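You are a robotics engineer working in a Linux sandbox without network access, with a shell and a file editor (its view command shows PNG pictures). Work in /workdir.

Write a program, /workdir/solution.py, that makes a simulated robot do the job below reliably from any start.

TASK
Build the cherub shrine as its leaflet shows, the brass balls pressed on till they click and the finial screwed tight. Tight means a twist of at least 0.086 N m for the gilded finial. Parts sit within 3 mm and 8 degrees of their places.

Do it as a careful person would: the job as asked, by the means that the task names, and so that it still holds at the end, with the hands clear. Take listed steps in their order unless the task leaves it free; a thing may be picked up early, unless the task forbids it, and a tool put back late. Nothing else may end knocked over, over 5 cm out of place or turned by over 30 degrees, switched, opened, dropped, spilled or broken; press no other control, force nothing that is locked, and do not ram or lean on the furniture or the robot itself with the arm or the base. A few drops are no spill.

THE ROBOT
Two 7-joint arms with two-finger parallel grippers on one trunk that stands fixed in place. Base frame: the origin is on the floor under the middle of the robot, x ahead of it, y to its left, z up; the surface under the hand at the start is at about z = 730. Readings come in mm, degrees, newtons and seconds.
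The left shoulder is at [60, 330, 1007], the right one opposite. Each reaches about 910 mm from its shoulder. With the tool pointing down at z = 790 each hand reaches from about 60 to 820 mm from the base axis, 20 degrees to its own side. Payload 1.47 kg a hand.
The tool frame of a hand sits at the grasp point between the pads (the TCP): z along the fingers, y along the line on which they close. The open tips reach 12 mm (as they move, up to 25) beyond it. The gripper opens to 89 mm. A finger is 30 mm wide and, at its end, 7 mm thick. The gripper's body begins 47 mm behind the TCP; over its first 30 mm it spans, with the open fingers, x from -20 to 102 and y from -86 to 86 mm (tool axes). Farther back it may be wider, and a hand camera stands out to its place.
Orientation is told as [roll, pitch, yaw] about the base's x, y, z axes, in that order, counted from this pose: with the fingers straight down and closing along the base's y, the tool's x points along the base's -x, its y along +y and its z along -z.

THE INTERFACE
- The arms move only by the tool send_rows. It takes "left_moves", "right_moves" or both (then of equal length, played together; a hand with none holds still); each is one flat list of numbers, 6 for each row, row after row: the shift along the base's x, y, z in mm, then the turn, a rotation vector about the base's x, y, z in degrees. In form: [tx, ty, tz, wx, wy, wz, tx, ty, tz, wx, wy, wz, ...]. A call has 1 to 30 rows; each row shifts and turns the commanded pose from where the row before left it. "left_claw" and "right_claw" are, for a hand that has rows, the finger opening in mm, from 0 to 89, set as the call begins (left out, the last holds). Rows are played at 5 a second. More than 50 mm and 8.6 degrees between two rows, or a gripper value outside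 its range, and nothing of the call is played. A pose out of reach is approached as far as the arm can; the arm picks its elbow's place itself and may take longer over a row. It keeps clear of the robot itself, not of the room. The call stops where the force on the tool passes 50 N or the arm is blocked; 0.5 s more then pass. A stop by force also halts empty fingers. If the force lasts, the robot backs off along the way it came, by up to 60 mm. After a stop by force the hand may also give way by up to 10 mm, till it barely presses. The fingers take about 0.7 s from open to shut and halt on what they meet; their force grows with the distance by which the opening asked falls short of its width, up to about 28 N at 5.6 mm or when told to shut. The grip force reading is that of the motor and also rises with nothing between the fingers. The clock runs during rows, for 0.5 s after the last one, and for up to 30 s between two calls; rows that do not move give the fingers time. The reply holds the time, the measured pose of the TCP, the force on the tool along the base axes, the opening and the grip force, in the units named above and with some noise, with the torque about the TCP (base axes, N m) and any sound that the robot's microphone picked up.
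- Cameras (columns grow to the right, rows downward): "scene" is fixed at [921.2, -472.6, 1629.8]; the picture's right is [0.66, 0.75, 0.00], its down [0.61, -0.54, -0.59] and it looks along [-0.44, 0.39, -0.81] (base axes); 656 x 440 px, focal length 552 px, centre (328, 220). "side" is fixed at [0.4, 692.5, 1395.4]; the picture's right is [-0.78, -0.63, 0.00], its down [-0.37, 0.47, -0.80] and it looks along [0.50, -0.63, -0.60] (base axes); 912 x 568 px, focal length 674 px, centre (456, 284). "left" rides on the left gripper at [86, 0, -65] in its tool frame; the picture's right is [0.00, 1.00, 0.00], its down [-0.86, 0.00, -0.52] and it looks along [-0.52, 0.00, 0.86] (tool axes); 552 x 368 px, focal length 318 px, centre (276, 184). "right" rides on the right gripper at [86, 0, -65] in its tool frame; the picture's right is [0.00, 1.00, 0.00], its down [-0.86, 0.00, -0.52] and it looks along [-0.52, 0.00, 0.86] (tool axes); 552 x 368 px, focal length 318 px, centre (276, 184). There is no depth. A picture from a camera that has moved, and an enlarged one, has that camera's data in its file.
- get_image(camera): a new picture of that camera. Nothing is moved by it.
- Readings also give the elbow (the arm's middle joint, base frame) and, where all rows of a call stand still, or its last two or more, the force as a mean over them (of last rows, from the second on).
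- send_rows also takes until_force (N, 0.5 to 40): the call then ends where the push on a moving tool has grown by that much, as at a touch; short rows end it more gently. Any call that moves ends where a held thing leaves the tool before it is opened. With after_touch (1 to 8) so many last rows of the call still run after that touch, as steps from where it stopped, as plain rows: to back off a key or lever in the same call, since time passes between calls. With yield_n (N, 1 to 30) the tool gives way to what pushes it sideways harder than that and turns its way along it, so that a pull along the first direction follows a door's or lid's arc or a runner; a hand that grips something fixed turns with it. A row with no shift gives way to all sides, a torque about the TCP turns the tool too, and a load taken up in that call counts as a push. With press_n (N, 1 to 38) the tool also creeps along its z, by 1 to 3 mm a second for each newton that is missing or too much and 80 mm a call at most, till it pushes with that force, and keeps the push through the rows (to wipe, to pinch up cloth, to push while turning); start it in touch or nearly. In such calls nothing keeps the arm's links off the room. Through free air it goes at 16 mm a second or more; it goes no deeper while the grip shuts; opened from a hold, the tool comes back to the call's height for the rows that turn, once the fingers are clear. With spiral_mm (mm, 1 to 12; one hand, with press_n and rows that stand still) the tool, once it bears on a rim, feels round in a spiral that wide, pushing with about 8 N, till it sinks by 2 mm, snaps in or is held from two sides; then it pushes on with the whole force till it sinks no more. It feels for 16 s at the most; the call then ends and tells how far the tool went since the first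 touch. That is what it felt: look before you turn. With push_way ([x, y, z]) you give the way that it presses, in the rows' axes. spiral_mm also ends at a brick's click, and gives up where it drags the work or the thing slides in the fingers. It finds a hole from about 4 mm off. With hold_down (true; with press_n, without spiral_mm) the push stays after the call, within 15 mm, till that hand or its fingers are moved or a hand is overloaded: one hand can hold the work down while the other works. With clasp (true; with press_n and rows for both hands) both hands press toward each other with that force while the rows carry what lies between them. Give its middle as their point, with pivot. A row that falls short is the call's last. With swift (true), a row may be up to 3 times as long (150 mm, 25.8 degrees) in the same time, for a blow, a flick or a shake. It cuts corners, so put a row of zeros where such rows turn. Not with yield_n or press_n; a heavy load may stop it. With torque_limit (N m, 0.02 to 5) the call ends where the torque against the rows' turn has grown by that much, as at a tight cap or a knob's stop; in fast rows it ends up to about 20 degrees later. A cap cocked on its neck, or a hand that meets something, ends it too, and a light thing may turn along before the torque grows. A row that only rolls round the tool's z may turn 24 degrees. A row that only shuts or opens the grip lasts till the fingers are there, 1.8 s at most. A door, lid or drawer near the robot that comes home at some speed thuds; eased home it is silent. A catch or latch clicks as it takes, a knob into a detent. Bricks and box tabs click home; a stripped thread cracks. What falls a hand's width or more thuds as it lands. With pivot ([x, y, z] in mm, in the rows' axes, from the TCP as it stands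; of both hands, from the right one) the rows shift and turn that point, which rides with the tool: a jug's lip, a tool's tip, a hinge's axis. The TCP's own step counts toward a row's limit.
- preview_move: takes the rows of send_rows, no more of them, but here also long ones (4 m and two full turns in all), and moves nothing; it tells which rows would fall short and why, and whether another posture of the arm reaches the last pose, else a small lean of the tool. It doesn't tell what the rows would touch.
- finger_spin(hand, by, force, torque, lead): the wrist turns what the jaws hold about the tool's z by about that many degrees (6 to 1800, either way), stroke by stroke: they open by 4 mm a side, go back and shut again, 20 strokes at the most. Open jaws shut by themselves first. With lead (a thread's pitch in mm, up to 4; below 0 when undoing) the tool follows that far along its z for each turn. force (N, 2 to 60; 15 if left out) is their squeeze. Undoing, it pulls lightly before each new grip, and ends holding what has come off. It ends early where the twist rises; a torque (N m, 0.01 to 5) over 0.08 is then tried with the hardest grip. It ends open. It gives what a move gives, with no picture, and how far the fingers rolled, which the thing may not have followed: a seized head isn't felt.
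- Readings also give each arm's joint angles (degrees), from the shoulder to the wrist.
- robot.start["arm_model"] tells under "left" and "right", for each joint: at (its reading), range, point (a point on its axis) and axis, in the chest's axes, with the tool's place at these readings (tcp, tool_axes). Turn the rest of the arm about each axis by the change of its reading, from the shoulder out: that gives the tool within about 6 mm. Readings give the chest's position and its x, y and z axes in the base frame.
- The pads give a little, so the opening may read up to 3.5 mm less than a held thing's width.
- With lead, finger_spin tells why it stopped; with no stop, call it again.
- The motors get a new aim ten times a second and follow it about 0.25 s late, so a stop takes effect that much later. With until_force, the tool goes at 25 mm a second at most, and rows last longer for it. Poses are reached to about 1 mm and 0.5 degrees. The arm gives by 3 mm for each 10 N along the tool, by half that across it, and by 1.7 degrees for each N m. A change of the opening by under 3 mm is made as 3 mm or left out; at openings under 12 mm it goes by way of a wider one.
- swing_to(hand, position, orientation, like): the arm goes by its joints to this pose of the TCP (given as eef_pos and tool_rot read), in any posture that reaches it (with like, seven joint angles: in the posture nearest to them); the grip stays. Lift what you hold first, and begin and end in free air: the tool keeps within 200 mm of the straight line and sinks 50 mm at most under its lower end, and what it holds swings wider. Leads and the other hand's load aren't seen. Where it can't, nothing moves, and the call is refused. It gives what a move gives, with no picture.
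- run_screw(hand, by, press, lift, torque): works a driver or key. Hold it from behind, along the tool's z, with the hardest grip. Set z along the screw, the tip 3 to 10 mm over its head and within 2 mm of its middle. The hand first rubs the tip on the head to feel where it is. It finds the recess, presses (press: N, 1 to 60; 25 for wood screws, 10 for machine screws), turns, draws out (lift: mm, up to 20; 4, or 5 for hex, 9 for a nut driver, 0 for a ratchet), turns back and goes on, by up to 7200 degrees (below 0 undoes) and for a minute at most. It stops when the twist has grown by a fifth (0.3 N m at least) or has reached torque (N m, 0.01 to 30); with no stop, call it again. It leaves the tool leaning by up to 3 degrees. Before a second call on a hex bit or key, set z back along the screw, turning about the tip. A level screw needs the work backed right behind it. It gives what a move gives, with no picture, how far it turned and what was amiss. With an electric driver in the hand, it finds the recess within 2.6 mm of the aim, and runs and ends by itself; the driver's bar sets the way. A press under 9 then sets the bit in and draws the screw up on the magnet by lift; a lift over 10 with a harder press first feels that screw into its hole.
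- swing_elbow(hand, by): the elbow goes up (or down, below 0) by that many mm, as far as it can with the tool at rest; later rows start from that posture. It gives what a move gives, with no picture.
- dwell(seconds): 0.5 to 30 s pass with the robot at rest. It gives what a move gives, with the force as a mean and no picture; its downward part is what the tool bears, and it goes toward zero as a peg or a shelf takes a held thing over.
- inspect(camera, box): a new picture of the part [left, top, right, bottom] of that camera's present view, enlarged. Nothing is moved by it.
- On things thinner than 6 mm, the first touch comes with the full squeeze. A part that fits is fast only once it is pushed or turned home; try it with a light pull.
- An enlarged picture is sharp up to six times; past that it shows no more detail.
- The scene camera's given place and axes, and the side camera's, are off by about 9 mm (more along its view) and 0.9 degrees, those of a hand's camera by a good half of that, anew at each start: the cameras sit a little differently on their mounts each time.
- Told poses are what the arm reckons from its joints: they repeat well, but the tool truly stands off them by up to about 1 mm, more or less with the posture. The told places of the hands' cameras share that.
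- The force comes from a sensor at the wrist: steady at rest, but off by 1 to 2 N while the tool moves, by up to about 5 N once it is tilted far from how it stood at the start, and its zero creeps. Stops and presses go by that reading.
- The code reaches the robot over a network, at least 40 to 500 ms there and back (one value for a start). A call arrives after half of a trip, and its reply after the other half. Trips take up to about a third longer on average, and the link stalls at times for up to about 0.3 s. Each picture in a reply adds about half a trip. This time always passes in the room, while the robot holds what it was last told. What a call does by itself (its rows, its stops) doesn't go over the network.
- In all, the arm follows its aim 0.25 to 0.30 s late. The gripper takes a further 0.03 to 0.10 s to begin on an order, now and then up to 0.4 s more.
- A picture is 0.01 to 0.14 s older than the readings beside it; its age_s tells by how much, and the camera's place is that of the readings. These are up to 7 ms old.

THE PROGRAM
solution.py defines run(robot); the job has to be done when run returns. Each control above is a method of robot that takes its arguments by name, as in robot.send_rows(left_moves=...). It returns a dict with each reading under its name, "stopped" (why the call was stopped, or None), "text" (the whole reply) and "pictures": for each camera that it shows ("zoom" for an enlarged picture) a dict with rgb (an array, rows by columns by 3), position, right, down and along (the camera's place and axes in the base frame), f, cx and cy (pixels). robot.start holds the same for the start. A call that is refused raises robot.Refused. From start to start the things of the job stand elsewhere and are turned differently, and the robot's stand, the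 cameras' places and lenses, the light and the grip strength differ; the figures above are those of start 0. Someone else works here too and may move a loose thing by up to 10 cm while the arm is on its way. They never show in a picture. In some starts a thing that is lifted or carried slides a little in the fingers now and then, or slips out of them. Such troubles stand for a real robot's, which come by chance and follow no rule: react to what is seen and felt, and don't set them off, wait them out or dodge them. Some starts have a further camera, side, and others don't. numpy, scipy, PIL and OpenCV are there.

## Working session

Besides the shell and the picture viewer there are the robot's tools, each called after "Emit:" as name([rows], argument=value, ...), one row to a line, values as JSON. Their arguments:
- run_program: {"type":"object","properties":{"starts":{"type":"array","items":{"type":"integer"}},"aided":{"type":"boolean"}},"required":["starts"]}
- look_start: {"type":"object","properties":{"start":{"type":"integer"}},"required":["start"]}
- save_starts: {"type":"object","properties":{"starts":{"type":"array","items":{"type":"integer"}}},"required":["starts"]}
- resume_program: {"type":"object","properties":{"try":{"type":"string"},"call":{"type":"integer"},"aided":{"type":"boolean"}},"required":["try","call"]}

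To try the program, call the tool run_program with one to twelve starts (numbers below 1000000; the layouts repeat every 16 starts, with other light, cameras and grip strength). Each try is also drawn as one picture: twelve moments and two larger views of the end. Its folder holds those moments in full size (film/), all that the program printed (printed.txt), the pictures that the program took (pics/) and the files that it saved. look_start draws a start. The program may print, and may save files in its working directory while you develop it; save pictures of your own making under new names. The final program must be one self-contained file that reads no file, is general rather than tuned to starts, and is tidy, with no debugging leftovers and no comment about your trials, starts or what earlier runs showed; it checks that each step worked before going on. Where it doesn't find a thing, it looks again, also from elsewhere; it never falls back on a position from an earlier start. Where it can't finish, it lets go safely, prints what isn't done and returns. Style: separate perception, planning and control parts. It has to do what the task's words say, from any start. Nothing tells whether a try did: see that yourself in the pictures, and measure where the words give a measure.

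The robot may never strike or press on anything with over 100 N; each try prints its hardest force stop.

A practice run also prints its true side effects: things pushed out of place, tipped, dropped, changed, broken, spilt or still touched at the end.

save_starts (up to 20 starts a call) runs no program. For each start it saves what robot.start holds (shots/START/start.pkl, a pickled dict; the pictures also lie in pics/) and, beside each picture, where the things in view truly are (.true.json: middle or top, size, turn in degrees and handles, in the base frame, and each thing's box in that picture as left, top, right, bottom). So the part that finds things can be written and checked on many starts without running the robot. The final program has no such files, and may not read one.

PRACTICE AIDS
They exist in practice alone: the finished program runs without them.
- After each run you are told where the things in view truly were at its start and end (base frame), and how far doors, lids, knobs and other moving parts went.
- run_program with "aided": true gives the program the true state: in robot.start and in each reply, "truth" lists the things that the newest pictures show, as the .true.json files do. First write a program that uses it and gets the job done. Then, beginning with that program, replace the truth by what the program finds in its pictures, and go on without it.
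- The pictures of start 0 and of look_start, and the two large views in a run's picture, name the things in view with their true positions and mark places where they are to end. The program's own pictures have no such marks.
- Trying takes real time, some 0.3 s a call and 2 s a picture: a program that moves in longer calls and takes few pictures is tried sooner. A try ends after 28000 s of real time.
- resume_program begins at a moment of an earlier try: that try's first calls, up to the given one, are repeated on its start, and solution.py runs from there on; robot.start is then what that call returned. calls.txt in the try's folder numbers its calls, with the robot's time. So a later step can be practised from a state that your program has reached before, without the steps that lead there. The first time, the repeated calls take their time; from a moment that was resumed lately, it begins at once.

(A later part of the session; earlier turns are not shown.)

```bash
cd /workdir; tar czf bak/src_047.tgz src dev/*.py dev/*.sh; cat src/00_head.py src/10_geometry.py src/20_kit.py
```

```text
"""Builds the cherub shrine in the order of its leaflet."""

import copy
import itertools
from collections import Counter
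from contextlib import suppress
from dataclasses import dataclass, replace
from functools import cached_property, lru_cache

import cv2
import numpy as np
from scipy import ndimage
from scipy.sparse import csgraph
from scipy.spatial.transform import Rotation

# ---------------------------------------------------------------------------
# Geometry. Poses are 4 x 4 matrices; lengths are in mm and angles in degrees.
# ---------------------------------------------------------------------------

UP = np.array([0.0, 0.0, 1.0])
inverse = np.linalg.inv


def length(vectors):
    return np.linalg.norm(vectors, axis=-1)


def unit(vectors):
    vectors = np.asarray(vectors, float)
    return vectors / (length(vectors)[..., None] + 1e-12)


def shift(x=0.0, y=0.0, z=0.0):
    pose = np.eye(4)
    pose[:3, 3] = x, y, z
    return pose


def turn(x=0.0, y=0.0, z=0.0):
    """The turn by a rotation vector."""
    pose = np.eye(4)
    pose[:3, :3] = cv2.Rodrigues(np.radians([x, y, z]))[0]
    return pose


def turn_between(start, end):
    """The rotation vector, in base axes, from one pose to another."""
    return Rotation.from_matrix(end[:3, :3] @ start[:3, :3].T).as_rotvec(degrees=True)


def turned(pose, vector, about=None):
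    """The pose turned about a point (its own origin if none is given)."""
    about = pose[:3, 3] if about is None else about
    return shift(*about) @ turn(*vector) @ shift(*-about) @ pose


def angle_between(first, second):
    return np.degrees(np.arccos(np.clip((unit(first) * unit(second)).sum(-1), -1, 1)))


def turn_onto(first, second):
    """The rotation vector that takes one direction to another."""
    return unit(np.cross(first, second)) * angle_between(first, second)


def yaw_of(pose):
    return np.degrees(np.arctan2(pose[1, 0], pose[0, 0]))


def transform(pose, points):
    return np.asarray(points, float) @ pose[:3, :3].T + pose[:3, 3]


def interpolate(image, places):
    """Bilinear samples of an image at an array of (column, row) places."""
    count = places.size // 2
    grid = np.zeros((count // 256 + 1, 256, 2), np.float32)
    grid.reshape(-1, 2)[:count] = places.reshape(-1, 2)
    values = cv2.remap(image, grid, None, cv2.INTER_LINEAR, borderMode=cv2.BORDER_REPLICATE)
    return values.reshape(-1, *image.shape[2:])[:count].reshape(places.shape[:-1] + image.shape[2:])


def rectangle(width, depth, x=0.0, y=0.0):
    return np.array([(-1, -1), (1, -1), (1, 1), (-1, 1)]) * (width / 2, depth / 2) + (x, y)


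def oval(width, depth, x=0.0, y=0.0, corners=24):
    angles = np.linspace(0, 2 * np.pi, corners, endpoint=False)
    return np.c_[x + width / 2 * np.cos(angles), y + depth / 2 * np.sin(angles)]


def arch(width, foot, top):
    angles = np.linspace(0, np.pi, 25)
    bow = np.c_[np.cos(angles), np.sin(angles) - 1] * width / 2 + (0, top)
    return np.r_[[(-width / 2, foot), (width / 2, foot)], bow]


class Section:
    """A plane figure: an outline and holes, all given anticlockwise."""

    def __init__(self, outline, holes=()):
        loops = [np.array(outline, float)] + [np.array(hole, float)[::-1] for hole in holes]
        self.starts = np.concatenate(loops)
        self.ends = np.concatenate([np.roll(loop, -1, 0) for loop in loops])
        before = np.concatenate([np.roll(loop, 1, 0) for loop in loops])
        self.normals = unit(self.ends - self.starts)[:, ::-1] * (1, -1)
        self.normals_before = unit(self.starts - before)[:, ::-1] * (1, -1)
        self.low, self.high = self.starts.min(0) - 12, self.starts.max(0) + 12
        self.cell = (self.high - self.low).max() / 160

    @cached_property
    def _table(self):
        """On a grid: the signed distance and the way from the nearest point of the rim."""
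        axes = [np.arange(a, b + self.cell, self.cell) for a, b in zip(self.low, self.high)]
        grid = axes[0] + 1j * axes[1][:, None]
        nearest, winding = np.full(grid.shape, 1e9 + 0j), 0.0
        for start, end in zip(self.starts @ (1, 1j), self.ends @ (1, 1j)):
            away = grid - start - np.clip(((grid - start) / (end - start)).real, 0, 1) * (end - start)
            nearest = np.where(abs(away) < abs(nearest), away, nearest)
            winding = winding + np.angle((end - grid) * np.conj(start - grid))
        signed = np.where(winding > np.pi, -1, 1) * abs(nearest)
        return np.dstack([signed, nearest.real, nearest.imag]).astype(np.float32)

    def distance(self, places):
        inside = np.minimum(np.maximum(places, self.low), self.high)
        values = interpolate(self._table, (inside - self.low) / self.cell)
        away = places - inside + values[:, 1:]
        return np.where(values[:, 0] < 11, values[:, 0],
                        np.maximum(values[:, 0], np.hypot(away[:, 0], away[:, 1])))


class Prism:
    """A section drawn out along z.

    Like every solid it has `edges`, each with two ends and the normals of its two faces.
    """

    def __init__(self, outline, bottom, top, holes=(), pose=np.eye(4), drawn=True):
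        self.section, self.bottom, self.top = Section(outline, holes), bottom, top
        self.pose, self.into, self.drawn = pose, inverse(pose), drawn
        section = self.section

        def at(places, z):
            return np.c_[places, np.full(len(places), z)]

        walls = at(section.normals, 0)
        rims = [np.stack([at(section.starts, z), at(section.ends, z), walls, 0 * walls + UP * way], 1)
                for z, way in ((bottom, -1), (top, 1))]
        posts = np.stack([at(section.starts, bottom), at(section.starts, top), walls,
                          at(section.normals_before, 0)], 1)
        self.edges = np.concatenate(rims + [posts])

    def distance(self, points):
        points = transform(self.into, points)
        across = self.section.distance(points[:, :2])
        along = np.maximum(self.bottom - points[:, 2], points[:, 2] - self.top)
        return np.where((across > 0) & (along > 0), np.hypot(across, along), np.maximum(across, along))


class Lathe:
    """A profile of (radius, height) corners turned about z."""

    def __init__(self, profile, pose=np.eye(4), drawn=True, sides=36):
        self.section = section = Section(profile)
        self.pose, self.into, self.drawn = pose, inverse(pose), drawn

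        def at(places, step):
            angles = (np.arange(sides)[:, None] + step) * 2 * np.pi / sides
            return np.stack([places[:, 0] * np.cos(angles), places[:, 0] * np.sin(angles),
                             places[:, 1] + 0 * angles], -1).reshape(-1, 3)

        rings = np.stack([at(section.starts, 0), at(section.starts, 1),
                          at(section.normals, 0.5), at(section.normals_before, 0.5)], 1)
        ribs = np.stack([at(section.starts, 0), at(section.ends, 0),
                         at(section.normals, -0.5), at(section.normals, 0.5)], 1)
        edges = np.concatenate([rings, ribs])
        self.edges = edges[length(edges[:, :2, :2]).max(1) > 1e-6]

    def distance(self, points):
        points = transform(self.into, points)
        points[:, 1] = np.hypot(points[:, 0], points[:, 1])
        return self.section.distance(points[:, 1:])


class Taper:
    """The convex solid between two like outlines in (x, z), one at y = front and one at y = back."""

    def __init__(self, front_outline, back_outline, front, back):
        self.pose, self.into, self.drawn = np.eye(4), np.eye(4), True
        near, far = np.insert(front_outline, 1, front, axis=1), np.insert(back_outline, 1, back, axis=1)
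        walls = unit(np.cross(far - near, np.roll(near, -1, 0) - near))
        backward = 0 * walls + (0, 1, 0)
        self.edges = np.concatenate([np.stack([near, np.roll(near, -1, 0), walls, -backward], 1),
                                     np.stack([far, np.roll(far, -1, 0), walls, backward], 1),
                                     np.stack([near, far, walls, np.roll(walls, 1, 0)], 1)])
        self._normals = np.r_[walls, [(0, -1, 0), (0, 1, 0)]]
        self._offsets = np.r_[(walls * near).sum(1), -front, back]

    def distance(self, points):
        return (transform(self.into, points) @ self._normals.T - self._offsets).max(1)


def plate(outline, front, back, holes=(), drawn=True):
    """An upright prism: its outline is in (x, z) and it reaches from y = front to back."""
    return Prism(outline, -back, -front, holes, turn(x=90), drawn)


class Shape:
    """A rigid body made of solids."""

    def __init__(self, *solids):
        self.solids = solids
        placed = [solid.edges @ solid.pose[:3, :3].T + np.outer((1, 1, 0, 0), solid.pose[:3, 3])
                  for solid in solids]
        self.corners = np.concatenate(placed)[:, 0]
        self.edges = np.concatenate([edges for edges, solid in zip(placed, solids) if solid.drawn])
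        self.sharp = angle_between(self.edges[:, 2], self.edges[:, 3]) > 50
        self.low, self.high = self.corners.min(0), self.corners.max(0)
        self.middle = (self.low + self.high) / 2
        self.radius = length(self.corners - self.middle).max()
        self.hulls = [edges[:, 0] for edges in placed]

    def distance(self, points):
        return np.min([solid.distance(points) for solid in self.solids], axis=0)

    def contour(self, eye, count):
        """Evenly spread points on the edges that face an eye.

        Gives the points, the edges' directions, their outward normals and the points'
        spacing. What hides the points is not considered.
        """
        starts, ends, first, second = self.edges.transpose(1, 0, 2)
        sight = unit(eye - (starts + ends) / 2)
        facing = np.array([(first * sight).sum(1) > 0, (second * sight).sum(1) > 0])
        rim = facing[0] != facing[1]
        sizes = length(np.cross(ends - starts, sight)) * (rim | self.sharp & facing[0])
        run = np.cumsum(sizes)
        marks = (np.arange(count) + np.random.default_rng(0).random(count)) * run[-1] / count
        index = np.searchsorted(run, marks)
        along = (ends - starts)[index]
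        points = ends[index] - along * ((run[index] - marks) / sizes[index])[:, None]
        return points, unit(along), unit(first[index] + second[index]), run[-1] / count

    def hides(self, points, eye):
        """Which points this shape hides from an eye."""
        ways = unit(eye - points) + 1e-9
        spans = np.array([(self.low - points) / ways, (self.high - points) / ways])
        gone = np.maximum(spans.min(0).max(1), 0)
        limit = np.minimum(spans.max(0).min(1), length(eye - points))
        hidden = np.zeros(len(points), bool)
        live = np.flatnonzero(gone < limit)
        while len(live):
            room = self.distance(points[live] + ways[live] * gone[live, None])
            hidden[live] = room < 0
            gone[live] += room + np.minimum(0.5 + 0.2 * gone[live], 2.5)
            live = live[(room >= 0) & (gone[live] < limit[live])]
        return hidden


@dataclass(eq=False)
class Body:
    """A shape at a pose."""

    shape: Shape
    pose: np.ndarray

    @property
    def middle(self):
        return transform(self.pose, self.shape.middle)

    @property
    def corners(self):
        return transform(self.pose, self.shape.corners)

    @property
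    def bounds(self):
        half = abs(self.pose[:3, :3]) @ (self.shape.high - self.shape.low) / 2
        return self.middle - half, self.middle + half

    def distance(self, points, within=np.inf):
        """Signed distances; beyond `within` they are only lower bounds."""
        points = transform(inverse(self.pose), points)
        room = length(np.maximum(np.maximum(self.shape.low - points, points - self.shape.high), 0))
        near = room < within
        if near.any():
            room[near] = self.shape.distance(points[near])
        return room

    def hides(self, points, eye):
        if not (length(np.cross(unit(points - eye), self.middle - eye)) < self.shape.radius).any():
            return np.zeros(len(points), bool)
        into = inverse(self.pose)
        return self.shape.hides(transform(into, points), transform(into, eye))


def joined(bodies):
    """One shape made of several bodies."""
    solids = []
    for body in bodies:
        for solid in map(copy.copy, body.shape.solids):
            solid.pose = body.pose @ solid.pose
            solid.into = inverse(solid.pose)
            solids.append(solid)
    return Shape(*solids)
# ---------------------------------------------------------------------------
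# What is known beforehand: the robot, the bench, the kit and its leaflet
# ---------------------------------------------------------------------------

DOWN = np.diag([-1.0, 1.0, -1.0, 1.0])
CAMERA = shift(86, 0, -65) @ turn(y=-31.1) @ turn(z=90)
WIDEST = 89.0
SIDES = (-1, 1)


def box(width, depth, bottom, top, x=0.0, y=0.0, **options):
    return Prism(rectangle(width, depth, x, y), bottom, top, **options)


def rod(radius, bottom, top, x=0.0, y=0.0):
    profile = [(0, bottom), (radius, bottom), (radius, top - 1.2), (radius - 1, top), (0, top)]
    return Lathe(profile, shift(x, y), sides=24)


def tip_reach(gap):
    """How far the fingertips reach beyond the TCP."""
    return np.sqrt(55 ** 2 - ((gap - 18) / 2) ** 2) - 30


def pad_middle(gap):
    return (tip_reach(gap) - 5) * UP


def _finger():
    def layer(half_width, root, tip, corner, inner, outer):
        angles = np.linspace(0, np.pi / 2, 4)
        bend = corner * np.c_[np.cos(angles) - 1, np.sin(angles) - 1] + (half_width, tip)
        return plate(np.r_[[(-half_width, root), (half_width, root)], bend, bend[::-1] * (-1, 1)], inner, outer)

    exact = Shape(layer(14.7, -38.7, -1.33, 2.7, 0.2, 2), layer(16.05, -40.1, 0, 4, 2, 7.15),
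                  layer(7.7, -48, -7.6, 6, 7.15, 14.27), box(24, 14, -60, -40.5, y=10, drawn=False))
    return exact, Shape(box(33, 8, -41, 0.3, y=3.4), box(17, 8, -41, -7, y=10.5), box(32, 18, -60, -38, y=9))


FINGER, FINGER_HULL = _finger()


def fingers(gap, tool=np.eye(4), shape=FINGER_HULL):
    return [Body(shape, tool @ turn(z=angle) @ shift(0, gap / 2, tip_reach(gap))) for angle in (0, 180)]


def jaws(gap):
    """Both fingers in full detail, in the tool's frame."""
    return Body(joined(fingers(gap, shape=FINGER)), np.eye(4))


@lru_cache
def hand_balls(gap):
    """Balls (x, y, z, radius) that cover the hand, the bulky ones with room to spare."""
    finger = [(x, 3.4, z, 3.6) for x in (-12.4, -6.2, 0, 6.2, 12.4) for z in (-3.6, -10)]
    finger += [(x, 3.4, z, 3.8) for x in (-12.4, 12.4) for z in (-17, -24, -31)]
    finger += [(0, 7.4, z, 7.4) for z in (-14, -23, -32)]
    finger += [(-8, 10, -44, 10), (8, 10, -44, 10), (0, 23, -57, 11), (0, 37, -68, 12), (0, 29, -84, 13)]
    finger = np.array(finger) + (0, gap / 2, tip_reach(max(gap - 10, 18)), 0)
    body = [(x, y, -62, 18) for x in (-11, 11) for y in (-36, -18, 0, 18, 36)]
    body += [(0, y, z, radius) for y in (-22, 22) for z, radius in ((-88, 36), (-116, 39), (-146, 42))]
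    body += [(0, 0, -178, 56), (-43, 0, -92, 22), (-43, 0, -112, 22),
             (95, 0, -82, 24), (72, 0, -98, 13), (54, 0, -110, 13)]
    return np.r_[finger, finger * (1, -1, 1, 1), body]


TRUNK = Body(Shape(rod(85, 700, 1600, -30), box(290, 900, 600, 745, 10)), np.eye(4))


@dataclass
class Grip:
    """A place to hold a part. Unturned, the fingers point down and close along the part's y.

    `depths` are how far the fingertips may go past the centre, the best first. From a depth
    of 0 they feel their way on till they touch what the part lies on.
    """

    centre: tuple
    width: float
    depths: tuple
    asides: tuple = ()
    turned: tuple = (0, 0, 0)
    cost: float = 0.0


@dataclass(eq=False)
class Kind:
    """A kind of part. Its origin is the middle of its underside and its front faces -y.

    `rests` are the turns in which it can lie still, `engagement` is how far it slides
    onto or into its seat, and `play` is how closely it has to be brought over that.
    """

    name: str
    colour: str
    shape: Shape
    grips: tuple = ()
    engagement: float = 0.0
    rests: tuple = ((0, 0, 0),)
    round: bool = False
    reversible: bool = False
    play: float = 0.5


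MAKESHIFT = 250.0  # The cost of a grip that only serves to pick a fallen part up.
CROSSWISE = (0, 0, 90)
STANDING, LYING, ON_ITS_BACK, ON_ITS_TIP, UPENDED = ((angle, 0, 0) for angle in (0, 90, -90, 119, 180))

# The bench is told from the middle of its board's top, with x away from the robot.
TABLE_HEIGHT, BOARD_THICKNESS, STAND_DEPTH = 730.0, 12.0, 14.0
BOARD = Kind("board", "board", Shape(box(330, 740, -BOARD_THICKNESS, 0)))
STANDS = Shape(box(24, 110, 0, 8, 130, -300), box(21.6, 49.6, 0, 9, 50, -290),
               *[box(19.6, 31.4, 0, STAND_DEPTH, x, -145) for x in (50, 120)],
               *[box(28, 28, 0, 12.5, -30, y) for y in (-262, -318)])
TABLE = Shape(box(820, 1190, -300, -BOARD_THICKNESS, 197, -100))
WALL = Shape(box(2400, 600, -300, 1200, 200, -995))
HEADROOM = Shape(box(1200, 1800, -300, 150, 300, -100))
LEAFLET = Kind("leaflet", "print", Shape(
    Prism(rectangle(424, 3, 0, 1.5), 1.7, 304, pose=turn(x=-30)),
    Prism([(3, 0), (152, 0), (152, 258)], -210, 210, pose=turn(z=90) @ turn(x=90), drawn=False)))

RODS = [(70 * side, y) for y in (50, -10) for side in SIDES]
PINS = [(66 * side, -48) for side in SIDES]

PLINTH = Kind("plinth", "dark", Shape(
    box(190, 140, 0, 0.01), box(190, 140, 0, 10.6, drawn=False),
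    box(188.1, 138.1, 11.6, 11.7, holes=[rectangle(184.25, 134.25)]),
    box(181.5, 131.5, 10, 19.6, drawn=False), box(181.5, 131.5, 19.6, 19.7, holes=[rectangle(37.8, 9.5, 0, -51.7)]),
    *[rod(2.3, 20, 70, *place) for place in RODS], *[rod(2.3, 20, 26.8, *place) for place in PINS]))

_HALF_LEG = [(2.8, 0), (10.05, 0), (10.45, 1), (10.45, 4), (8.45, 6), (9.85, 10.5)]
LEG = Kind("leg", "brass", Shape(Lathe(_HALF_LEG + [(10.45, 15)] + [(r, 30 - z) for r, z in _HALF_LEG[::-1]])),
           [Grip((0, 0, 18), 21, (13, 6), (6, 10.5))], 50, (STANDING, LYING), round=True, reversible=True, play=0.7)

_LUG = [(-14, 12), (14, 12), (14, 22), (7, 27.5), (0, 29.5), (-7, 27.5), (-14, 22)]
DECK = Kind("deck", "dark", Shape(
    box(164, 84, 0, 12, holes=[rectangle(98.5, 52, 0, 8), rectangle(95.4, 11.5, 0, -26)]
        + [oval(6.15, 6.15, x, y - 20) for x, y in RODS]),
    box(110, 76, 0, 4, drawn=False),
    *[Prism(_LUG, 72, 80, pose=turn(z=90 * side) @ turn(x=90)) for side in SIDES]),
    [Grip((0, 0, 7), 84, (5.5,), (20, 40))]
    + [Grip((76 * side, 0, 21), 8, (7,), turned=CROSSWISE, cost=12) for side in SIDES], 20, play=0.9)

CASE = Kind("timer case", "gilded", Shape(
    Taper(arch(93.8, 0, 123.7), arch(81.3, 0, 117.7), -25, 25),
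    *[box(27.2, 13.8, 82, 98, 56.4 * side, 4, holes=[rectangle(15.2, 7.2, 59 * side, 4)]) for side in SIDES],
    Lathe([(0, 119), (9.8, 119), (9.8, 125), (0, 125)]), rod(2.8, 125, 148)),
    [Grip((0, 0, 108), 50, (14,)), Grip((0, 0, 138), 6, (10, 5), turned=CROSSWISE, cost=6),
     Grip((0, 0, 142), 6, (6,), (10.5,), turned=CROSSWISE, cost=25)]
    + [Grip((66 * side, 4, 90), 16, (7,), turned=(90 * face, 0, 0), cost=10) for side in SIDES for face in SIDES],
    8, (STANDING, LYING, ON_ITS_BACK))

BALL = Kind("ball", "brass", Shape(Lathe(
    [(0, 10), (2.5, 10), (2.5, 1.2), (3.5, 0), (8, 0), (8, 0.8), (9.1, 5), (9.55, 8.7), (9.3, 12.8),
     (7.1, 16.8), (3.7, 18.8), (0, 19.8)])),
    [Grip((0, 0, 9), 19, (7.5, 5.5), (6, 10.5))], 8, (STANDING, LYING, UPENDED), round=True, play=0.7)

PANEL = Kind("cherub panel", "dark", Shape(
    plate(arch(93.4, 8, 131.5), 0.2, 3.2), box(94, 10, 0, 8), plate(oval(84, 72, 0, 48), -11, 0.2, drawn=False)),
    [Grip((0, 1.7, 127), 3, (4,), (5,)), Grip((0, 1.7, 119), 85, (6, 0), turned=CROSSWISE, cost=MAKESHIFT + 30)]
    + [Grip((x * side, 1.7, z), 3, (6,), cost=MAKESHIFT) for side in SIDES for x, z in ((22, 116), (38, 92))]
    + [Grip((x, 0, 4), 10, (4,), cost=MAKESHIFT) for x in (-40, 0, 40)]
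    + [Grip((48 * side, -2, 4), 8, (0,), turned=(90, 0, 0), cost=MAKESHIFT) for side in SIDES],
    8, (ON_ITS_BACK, LYING))

_WING = [(-6.9, 13.7), (6.9, 13.7), (16.3, 17.4), (21.8, 15.8), (24.8, 21.5), (32.5, 22.3), (33.6, 29.7),
         (42.8, 33.2), (42.7, 40), (52, 47.5), (48.7, 53), (57.8, 67.2), (38, 65), (18.5, 59.5),
         (4.2, 49.2), (-4.9, 32.3)]
_TAB = [(-6.35, 0), (6.35, 0), (7, 0.65), (7, 13.7), (-7, 13.7), (-7, 0.65)]
WING = Kind("wing", "white", Shape(plate(_WING, -2.8, 2.8), plate(_TAB, -3, 3)),
            [Grip((12, 0, 37), 5.6, (12, 6)), Grip((21, 0, 38), 38.5, (6, 0), turned=(42, 42, 83), cost=MAKESHIFT),
             Grip((0, 0, -4), 14, (6, 0), turned=CROSSWISE, cost=MAKESHIFT + 10)]
            + [Grip((x, 0, z), 5.8, (5,), cost=MAKESHIFT) for x, z in ((0, 9), (25, 29), (41, 54), (12, 46))],
            14, (LYING, ON_ITS_BACK), play=0.4)

TOOTH = 22.5
_TEETH = [transform(turn(z=TOOTH * tooth), (*corner, 0))[:2]
          for tooth in range(16) for corner in ((16.1, -2.1), (19, -1), (19, 1), (16.1, 2.1))]
COG = Kind("cog", "red", Shape(
    Prism(_TEETH, 0, 2.9, [oval(22, 22)]), Lathe([(3.27, 0), (8, 0), (8, 11), (7, 12), (3.27, 12)])),
    [Grip((0, 0, 9), 16, (5, 3.5), (6, 10.5)), Grip((0, 0, 2), 37, (1.5,), cost=8),
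     Grip((0, 0, 1.5), 37, (5,), (10.5,), cost=MAKESHIFT)], 23, round=True)

FINIAL = Kind("finial", "brass", Shape(Lathe(
    [(0, 12), (3.2, 12), (3.2, 0), (12.2, 0), (12.8, 1.5), (12.8, 12.7), (4, 19.7), (5.5, 24), (1, 33.7), (0, 33.7)])),
    [Grip((0, 0, 8.5), 25.6, (7, 5), (6, 10.5))], 11, (STANDING, LYING, ON_ITS_TIP), round=True)

CUP = Kind("cup", "brass", Shape(Lathe(
    [(0, 8), (2.7, 8), (2.7, 0), (11, 0), (11, 2), (7.5, 4), (7.5, 9), (11, 11), (11, 23), (8.3, 23), (7.4, 22),
     (7.4, 11.2), (0, 11.2)])),
    [Grip((0, 0, 17), 22, (9, 5), (6, 10.5)), Grip((0, 0, 11), 22, (6,), (10.5,), cost=6)],
    7, (STANDING, LYING, UPENDED), round=True)

CANDLE = Kind("candle", "white", Shape(Lathe(
    [(0, 0), (7, 0), (7, 44.6), (4.7, 47.5), (0.5, 49.5), (0.5, 53.4), (0, 53.4)])),
    [Grip((0, 0, 32), 14, (13, 4), (6, 10.5))], 12, (STANDING, LYING), round=True)

MEDALLION = Kind("medallion", "dark", Shape(
    plate(oval(55.7, 31.2, 0, 27.7, 40), -2.5, 2.5), box(35.8, 7.8, 0, 13.7),
    plate(oval(53, 29.6, 0, 27.7, 40), -2.7, 2.7, holes=[oval(49.3, 26.6, 0, 27.7, 40)])),
    [Grip((0, 0, 31), 5, (12, 6)), Grip((0, 0, 27.7), 56, (10, 5), (8,), turned=CROSSWISE, cost=3),
     Grip((0, 0, 6), 7.8, (5,), cost=MAKESHIFT), Grip((0, 0, 21.7), 43.3, (0,), turned=(90, 0, 0), cost=MAKESHIFT),
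     *[Grip((0, 0, z), width, (0,), turned=CROSSWISE, cost=MAKESHIFT) for z, width in ((-3, 35.8), (17, 56))]],
    9, (STANDING, ON_ITS_BACK))

LARGE = (PLINTH, DECK, CASE, PANEL)
SMALL = (LEG, BALL, CUP, FINIAL, CANDLE, COG, WING, MEDALLION)
FLAT = (PANEL, WING, MEDALLION)
FLOORS = {PLINTH: (20,), DECK: (4, 12)}
IN_STANDS = [(PANEL, shift(130, -300) @ turn(z=-90)), (MEDALLION, shift(50, -290) @ turn(z=-90)),
             *[(WING, shift(x, -145, 0.4) @ turn(z=-90) @ turn(y=3)) for x in (50, 120)]]


@dataclass(eq=False)
class Step:
    """A part, its seat as told from the plinth, and the number of the step whose part guides it.

    Where the fingers can't follow it all the way, it is left to sink the last `drop` by itself.
    """

    kind: Kind
    seat: np.ndarray
    host: int = 0
    drop: float = 0.0


STEPS = [
    Step(PLINTH, np.eye(4)),
    *[Step(LEG, shift(*place, 20)) for place in RODS],
    Step(DECK, shift(0, 20, 50)),
    *[Step(BALL, shift(*place, 62)) for place in RODS],
    Step(CASE, shift(0, 27.7, 54), 5),
    Step(PANEL, shift(0, -6, 54), 5, drop=3),
    Step(WING, shift(59, 31.7, 138), 10),
    Step(WING, shift(-59, 31.7, 138) @ turn(z=180), 10),
    Step(COG, shift(0, 27.7, 179), 10),
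    Step(FINIAL, shift(0, 27.7, 191), 10),
    *[Step(CUP, shift(*place, 20)) for place in PINS],
    *[Step(CANDLE, shift(*place, 31.2), host) for place, host in zip(PINS, (16, 17))],
    Step(MEDALLION, shift(0, -51.7, 11)),
]
```

```bash
cd /workdir; cat src/30_fit.py src/35_find.py
```

```text
# ---------------------------------------------------------------------------
# Perception: fitting a shape's edges to pictures
# ---------------------------------------------------------------------------

OPPONENT = np.array([[0.33, 0.34, 0.33], [0.7, -0.7, 0.0], [0.4, 0.4, -0.8]], np.float32)


class View:
    """A picture with its camera.

    `doubt` is how far the camera may stand off its pose, and `cast` is the hue in which
    it shows the board.
    """

    def __init__(self, picture, pose, hiders=(), doubt=0.3, cast=(0, 0)):
        self.pose, self.hiders, self.doubt, self.cast = pose, list(hiders), doubt, cast
        self.focal = picture["f"]
        self.centre = np.array([picture["cx"], picture["cy"]]) - 0.5
        self.rgb = np.ascontiguousarray(picture["rgb"])

    @property
    def eye(self):
        return self.pose[:3, 3]

    def from_tool(self, mount, hiders=()):
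        """The same picture, told in the frame of the tool that carries the camera."""
        view = copy.copy(self)
        view.pose, view.hiders, view.doubt = mount, list(hiders), 0
        return view

    def project(self, points):
        local = (points - self.eye) @ self.pose[:3, :3]
        return self.centre + self.focal * local[..., :2] / np.maximum(local[..., 2:], 1e-3)

    def contains(self, points, border=3):
        pixels = self.project(points)
        return ((pixels > border) & (pixels < np.array(self.rgb.shape[1::-1]) - 1 - border)).all(-1)

    def pixel_size(self, point):
        return max((point - self.eye) @ self.pose[:3, 2], 60) / self.focal

    def on_level(self, pixels, z):
        """Where the rays through pixels meet a level plane."""
        rays = (pixels - self.centre) / self.focal @ self.pose[:3, :2].T + self.pose[:3, 2]
        return self.eye + rays * (z - self.eye[2]) / np.minimum(rays[..., 2:], -1e-3)

    def visible(self, points, bodies=()):
        seen = self.contains(points)
        for body in (*bodies, *self.hiders):
            if seen.any():
                seen[seen] = ~body.hides(points[seen], self.eye)
        return seen


@lru_cache(maxsize=12)
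def slopes_of(view, blur):
    """A view's colour gradients at one scale, and the gradient that counts as a faint edge."""
    smooth = cv2.GaussianBlur(cv2.transform(view.rgb.astype(np.float32), OPPONENT), (0, 0), blur)
    across, down = (cv2.Sobel(smooth, -1, *order, scale=blur / 3) for order in ((1, 0), (0, 1)))
    grain = np.percentile(length(across[::7, ::7]), 35)
    return across, down, 2 * grain + 0.02 * smooth[..., 0] + 0.4


class Trace:
    """A body's visible edges in one view, and the picture's edges beside them."""

    def __init__(self, body, view, hiders=(), count=300):
        self.view = view
        eye = transform(inverse(body.pose), view.eye)
        inside = view.contains(transform(body.pose, body.shape.contour(eye, 200)[0])).mean()
        points, ways, normals, self.spacing = body.shape.contour(eye, int(count / max(inside, 0.1)))
        lifted = transform(body.pose, points + 0.35 * normals)
        seen = view.visible(lifted, [body, *hiders])
        self.points, self.ways = points[seen], ways[seen]
        self.pixel = view.pixel_size(lifted[seen].mean(0) if seen.any() else body.middle)

    def search(self, pose, spread):
        """Finds the edges of the picture to both sides of each point."""
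        view = self.view
        self.spread = max(spread, 0.9 * self.pixel)
        self.origins = transform(pose, self.points)
        ways = self.ways @ pose[:3, :3].T
        self.sides = unit(np.cross(ways, self.origins - view.eye))
        pixels = view.project(self.origins)
        along = unit(view.project(self.origins + ways) - pixels).astype(np.float32)[:, None, None]
        step = max(self.spread / 6, 0.7 * self.pixel)
        half = int(3 * self.spread / step) + 2
        offsets = np.arange(-half, half + 1) * step
        places = pixels[:, None] + (view.project(self.origins + self.sides) - pixels)[:, None] * offsets[:, None]
        blur = 1.0 if step < 1.6 * self.pixel else 2.5
        across, down, faint = (interpolate(image, places) for image in slopes_of(view, blur))
        crossing = length(across * along[..., 1] - down * along[..., 0])
        skew = length(across * along[..., 0] + down * along[..., 1])
        before, here, after = crossing[:, :-2], crossing[:, 1:-1], crossing[:, 2:]
        peak = (here > before) & (here >= after)
        power = np.maximum(here ** 2 - 6 * skew[:, 1:-1] ** 2, 0) * peak
        self.quality = power / (here ** 2 + faint[:, 1:-1] ** 2)
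        self.pull = self.quality * np.sqrt(np.minimum(here / faint[:, 1:-1], 9))
        self.offsets = offsets[1:-1] + peak * step * (after - before) / (4 * here - 2 * (before + after) + 1e-6)

    def _nearness(self, pose):
        gone = ((transform(pose, self.points) - self.origins) * self.sides).sum(1)
        gaps = self.offsets - gone[:, None]
        return gaps, np.exp(-0.5 * (gaps / self.spread) ** 2)

    def misses(self, pose):
        """For each point: the way to its likely edge, and the trust in that."""
        gaps, nearness = self._nearness(pose)
        weights = nearness * self.pull
        total = weights.sum(1)
        return (weights * gaps).sum(1) / (total + 1e-9), total / (total + 0.4)

    def support(self, pose):
        """For each point: how well the picture has an edge there, from 0 to 1."""
        return (self._nearness(pose)[1] * self.quality).max(1, initial=0)


@dataclass
class Fit:
    """A fitted pose, the share of its edges that the pictures bear out, and their length."""

    pose: np.ndarray
    support: float
    extent: float

    @property
    def evidence(self):
        return (self.support - 0.2) * np.sqrt(self.extent)


def fit(body, views, slack, reach, hiders=(), pivot=None, count=300):
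    """Moves a body till its edges lie on those in the views.

    `slack` is how far it is expected to be off: three shifts and three turns about its
    middle or a `pivot`. Edges are sought from about `reach` away.
    """
    frame = shift(*(body.middle if pivot is None else pivot))
    spreads = np.geomspace(max(reach, 0.3), 0.25, 2 + int(np.log2(max(reach, 0.3) / 0.25)))
    doubts = np.r_[slack, np.repeat([view.doubt for view in views], 3)]
    prior = 1 / np.maximum(doubts, 1e-4) ** 2
    state, pose, traces = np.zeros(len(prior)), body.pose, []
    for stage, spread in enumerate(spreads):
        if stage in (0, len(spreads) - 2):
            traces = [Trace(Body(body.shape, pose), view, hiders, count) for view in views]
        drifts = state[6:].reshape(-1, 3)
        for trace, drift in zip(traces, drifts):
            trace.search(shift(*drift) @ pose, spread)
        for _ in range(3):
            normal, pull = np.diag(prior), -prior * state
            for index, (trace, drift) in enumerate(zip(traces, drifts)):
                misses, trust = trace.misses(shift(*drift) @ pose)
                levers = np.radians(np.cross(trace.origins - frame[:3, 3], trace.sides))
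                rows = np.c_[trace.sides, levers, trace.sides]
                weighted = rows.T * trust / (2 * trace.spread ** 2)
                own = np.r_[:6, 6 + 3 * index:9 + 3 * index]
                normal[np.ix_(own, own)] += weighted @ rows
                pull[own] += weighted @ misses
            state += np.linalg.solve(normal, pull)
            pose = frame @ shift(*state[:3]) @ turn(*state[3:6]) @ inverse(frame) @ body.pose
    extent = sum(len(trace.points) * trace.spacing for trace in traces)
    borne = sum(trace.support(shift(*drift) @ pose).sum() * trace.spacing
                for trace, drift in zip(traces, state[6:].reshape(-1, 3)))
    return Fit(pose, borne / (extent + 2), extent)


def firmness(body, view, hiders, point):
    """How well a view fixes a standing body's place near a point: the length of edge for the worst direction."""
    trace = Trace(body, view, hiders, 200)
    points = transform(body.pose, trace.points)
    sides = unit(np.cross(trace.ways @ body.pose[:3, :3].T, points - view.eye))
    rows = np.c_[sides[:, :2], np.cross(points - point, sides)[:, 2] / 30]
    return np.linalg.eigvalsh(rows.T @ rows)[0] * trace.spacing
# ---------------------------------------------------------------------------
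# Perception: finding things by their colour and outline
# ---------------------------------------------------------------------------

TABLE_HUE = np.array([-0.245, -0.2])
COLOURS = ("table", "board", "brass", "red", "white", "dark", "gilded", "print")


def hues_of(view):
    """How red, how yellow and how bright each pixel is, as logarithms."""
    red, green, blue = cv2.split(np.log(cv2.GaussianBlur(view.rgb.astype(np.float32), (0, 0), 1) + 8))
    return red - green, (red + green) / 2 - blue, np.maximum(red, green)


def colour_cast(view):
    """The board's hue in a picture that shows much of it and of the table."""
    bins = np.linspace(-0.6, 0.8, 141)
    counts = ndimage.gaussian_filter(np.histogram2d(*map(np.ravel, hues_of(view)[:2]), bins)[0], 1.5)
    paired = counts * ndimage.shift(counts, -100 * TABLE_HUE, order=1)
    return bins[list(np.unravel_index(paired.argmax(), paired.shape))] + 0.005


@lru_cache(maxsize=64)
def colours_of(view):
    """For each pixel, one bit for each of the COLOURS that it has."""
    red, yellow, bright = hues_of(view)
    red, yellow = red - view.cast[0], yellow - view.cast[1]
    green, tan = red < -0.18, np.hypot(red, yellow) < 0.05
    ground = (bright + 0.2 * green)[green | tan]
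    bright = bright - (np.percentile(ground[::9], 70) if len(ground) > 5000 else np.percentile(bright, 97))
    table, board = green & (bright > -1), tan & (bright > -0.7)
    cog = (red > 0.12) & (red > 0.55 * yellow)
    brass = (yellow > 0.15 - 0.2 * np.minimum(bright, 0)) & ~cog
    white = (yellow < -0.045) & (bright > -0.25) & ~green
    dark = ((bright < -0.65) | (yellow < -0.17) & (bright < -0.25)) & ~(table | brass | cog)
    glare = (bright > 0.15) & ~(white | green)
    masks = (table, board, brass, cog | glare & ~brass, white, dark, dark | brass | glare, ~(table | board))
    return sum(mask.astype(np.uint8) << bit for bit, mask in enumerate(masks))


class Carving:
    """For the points of a grid over the table: in what share of the views each has a colour.

    Views in which a known body covers the point are left out.
    """

    def __init__(self, views, bodies, low, high, cell):
        self.views, self.low, self.cell = views, np.array(low, float), cell
        self.size = tuple(int(cells) + 1 for cells in (high - self.low) / cell)
        self.grid = self.low + cell * np.dstack(np.meshgrid(*map(np.arange, self.size)))
        self._images = [cv2.merge([colours_of(view), self.cover(view, bodies)]) for view in views]
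        self._layers = {}

    @staticmethod
    def cover(view, bodies):
        """For each pixel, up to which height over the table a known body hides things."""
        cover = np.zeros(view.rgb.shape[:2], np.uint8)
        hulls = [transform(body.pose, hull) for body in (*bodies, *view.hiders) for hull in body.shape.hulls]
        for hull in sorted(hulls, key=lambda hull: hull[:, 2].max()):
            outline = cv2.convexHull(np.clip(view.project(hull), -9000, 9000).astype(np.int32))
            height = float(np.clip(hull[:, 2].max() - TABLE_HEIGHT, 0, 255))
            cv2.fillConvexPoly(cover, outline, height)
            cv2.polylines(cover, [outline], True, height, 4)
        return cover

    def layer(self, colour, z):
        height = round((z - TABLE_HEIGHT) / (1.5 * self.cell)) * 1.5 * self.cell
        if (colour, height) not in self._layers:
            hits, seen = np.zeros((2, *self.size[::-1]), np.uint8)
            plane = np.array([(self.cell, 0, self.low[0]), (0, self.cell, self.low[1]),
                              (0, 0, TABLE_HEIGHT + height), (0, 0, 1)])
            for view, image in zip(self.views, self._images):
                lens = np.c_[view.focal * np.eye(3, 2), (*view.centre, 1)]
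                colours, cover = cv2.split(cv2.warpPerspective(
                    image, lens @ inverse(view.pose)[:3] @ plane, self.size,
                    flags=cv2.INTER_NEAREST | cv2.WARP_INVERSE_MAP, borderValue=(0, 255)))
                free = cover <= int(np.clip(height - 2, 0, 254))
                seen += free
                hits += free & (colours >> COLOURS.index(colour))
            self._layers[colour, height] = (hits / (seen + np.float32(0.2))).astype(np.float16)
        return self._layers[colour, height]

    def share(self, colour, places, offsets):
        """For each place, the mean share of a colour at offsets from it (their z is absolute)."""
        cells = np.rint((places + offsets[:, None, :2] - self.low) / self.cell).astype(int)
        cells = np.clip(cells, 0, np.subtract(self.size, 1)) @ (1, self.size[0])
        return np.mean([self.layer(colour, z).take(row) for z, row in zip(offsets[:, 2], cells)], axis=0)


def resting(kind, rest):
    """The pose of a part that rests on the plane z = 0, its middle over the origin."""
    body = Body(kind.shape, turn(*rest))
    return shift(*-body.middle[:2], -body.corners[:, 2].min()) @ body.pose


@lru_cache(maxsize=None)
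def template(kind, rest):
    """Points on top of a resting part, near its outline, and points in the air just beside it."""
    body = Body(kind.shape, resting(kind, rest))
    high = body.bounds[1]
    step = 0.7 * (high[0] * high[1]) ** 0.25
    places = np.dstack(np.meshgrid(*[np.arange(-count, count + 1) * step for count in high[:2] // step + 3]))
    points = np.c_[places.reshape(-1, 2), np.full(places.size // 2, high[2])]
    falling = np.arange(len(points))
    while len(falling):
        room = body.distance(points[falling])
        points[falling, 2] -= np.maximum(room, 0) + 0.5
        falling = falling[(room > 0) & (points[falling, 2] > 0)]
    tops = points[:, 2].reshape(places.shape[:2])
    away, nearest = ndimage.distance_transform_edt(tops <= 0, return_indices=True)
    within = ndimage.distance_transform_edt(tops > 0)
    points = np.dstack([places, tops[tuple(nearest)]])
    return [np.random.default_rng(0).permutation(points[(depth > 0) & (depth < most)])[:70]
            for depth, most in ((within, 3), (away, 2))]


def distance_to(bodies, points):
    return np.min([body.distance(points, 30) for body in bodies], axis=0, initial=np.inf)


def proposals(carving, kind, levels, allowed, yaws, least=0.28):
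    """Poses at which a part would account for the colours seen, with scores up to 1.

    `allowed` tells for points on a level whether the part could rest there.
    """
    found = []
    for rest, level in itertools.product(kind.rests, levels):
        on, beside = template(kind, rest)
        patch = int(np.ptp(on[:, :2], axis=0).mean() * 0.7 / carving.cell) | 1
        shares = carving.layer(kind.colour, level + np.median(on[:, 2])).astype(np.float32)
        places = carving.grid[cv2.blur(shares, (patch, patch)) > 0.3]
        places = places[allowed(np.c_[places, np.full(len(places), level)])]
        if not len(places):
            continue
        for yaw in [0] if kind.round and rest in (STANDING, UPENDED) else yaws:
            pose = shift(z=level) @ turn(z=yaw)
            scores = (carving.share(kind.colour, places, transform(pose, on))
                      - 0.8 * carving.share(kind.colour, places, transform(pose, beside)))
            while scores.max() > least:
                place = places[scores.argmax()]
                found.append((scores.max(), Thing(kind.shape, shift(*place) @ pose @ resting(kind, rest), kind)))
                scores[length(places - place) < kind.shape.radius] = 0
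    return found


@dataclass(eq=False)
class Thing(Body):
    """A body of a known kind, and how well the pictures bore it out."""

    kind: Kind
    support: float = 1.0

    def at(self, pose):
        return replace(self, pose=pose)

    @property
    def foot(self):
        """The corners of its underside."""
        return self.corners[self.shape.corners[:, 2] < 0.1]

    @property
    def marks(self):
        """Its corners, and points along its edges."""
        return np.r_[self.corners, self.middle + samples_of(self.shape)[1] @ self.pose[:3, :3].T]

    @property
    def upright(self):
        return self.pose[2, 2] > 0.9

    def angle_to(self, pose):
        """By how much it is turned from a pose, as far as that can be told."""
        if not self.kind.round:
            return length(turn_between(self.pose, pose))
        angle = angle_between(self.pose[:3, 2], pose[:3, 2])
        return min(angle, 180 - angle) if self.kind.reversible else angle

    def reversed(self):
        """The same thing the other way round, in which it is most easily mistaken."""
        axis = self.pose[:3, 0] if self.kind.round and abs(self.pose[2, 2]) > 0.9 else UP
        return self.at(turned(self.pose, 180 * axis, self.middle))

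    def look_alikes(self):
        """The same thing in all the poses that are hard to tell from each other."""
        if self.kind is not BALL:
            return [self, self.reversed()]
        turns = [(0, 0), *itertools.product(range(0, 360, 30), range(60, 180, 30)), (0, 180)]
        return [self.at(shift(*self.middle) @ turn(z=yaw) @ turn(x=tilt) @ shift(*-self.shape.middle))
                for yaw, tilt in turns]

    def overlaps(self, other):
        """Whether both are small parts and take up much the same room."""
        small = self.kind in SMALL and isinstance(other, Thing) and other.kind in SMALL
        return small and other.distance(self.middle[None])[0] < 4 or small and length(self.middle - other.middle) < 12

    def is_like(self, other):
        swing = np.radians(self.angle_to(other.pose)) * self.shape.radius
        return self.kind is other.kind and max(swing, length(self.middle - other.middle)) < 10


def best_views(body, views, hiders, count):
    """The views that show most of a body, from different places."""
    points = body.corners[::len(body.shape.corners) // 40 + 1]
    points = body.middle + 0.8 * (points - body.middle)
    shares = [view.visible(points, hiders).mean() for view in views]
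    ranked = sorted(zip(shares, views), key=lambda pair: -pair[0] ** 2 / pair[1].pixel_size(body.middle))
    return [view for share, view in ranked if share > 0.1][:count]


def recognise(guesses, views, hiders, reach):
    """Fits each guess and gives the one that the edges bear out best, with its fit."""
    def fitted(thing, reach, views):
        swivel = np.degrees(reach / thing.shape.radius)
        lean = 0 if abs(thing.pose[2, 2]) > 0.999 else swivel / 2
        result = fit(thing, views, [reach, reach, 0.3, lean, lean, swivel], reach, hiders, count=160)
        return replace(thing, pose=result.pose, support=result.support), result

    guesses = [*guesses, *[guess.at(guess.pose @ turn(z=TOOTH / 2)) for guess in guesses if guess.kind is COG]]
    rough = sorted((fitted(guess, reach, views[:3]) for guess in guesses), key=lambda pair: -pair[1].evidence)
    return max((fitted(thing, 0.7 * reach, views) for thing, _ in rough[:3]), key=lambda pair: pair[1].evidence)


def find(proposed, views, bodies, reach, most=np.inf, rejected=None):
    """Tries proposals against the pictures' edges, the likeliest first, and gives the things found.

    What the edges don't bear out is added to `rejected`.
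    """
    proposed = sorted(proposed, key=lambda pair: -pair[0])
    things = []
    while proposed and len(things) < most:
        top, first = proposed[0]
        here = [length((thing.middle - first.middle)[:2]) < 0.7 * first.shape.radius for _, thing in proposed]
        guesses = []
        for score, thing in itertools.compress(proposed, here):
            if score > 0.7 * top and not any(map(thing.is_like, guesses)):
                guesses.append(thing)
        proposed = [pair for pair, near in zip(proposed, here) if not near]
        hiders = [*bodies, *things]
        shown = best_views(first, views, hiders, 3 if first.shape.radius < 60 else 6)
        thing, result = recognise(guesses, shown, hiders, reach)
        if thing.kind in LARGE:
            thing, result = recognise(thing.look_alikes(), shown, hiders, 1.5 * reach)
        if any(map(thing.overlaps, hiders)):
            continue
        if result.support > max(0.25, 0.78 - top) and result.extent > 4 * thing.shape.radius:
            things.append(thing)
            room = thing.distance(np.reshape([other.middle for _, other in proposed], (-1, 3)))
            proposed = list(itertools.compress(proposed, room > 7))
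        elif rejected is not None:
            rejected.append(first)
    return things
```

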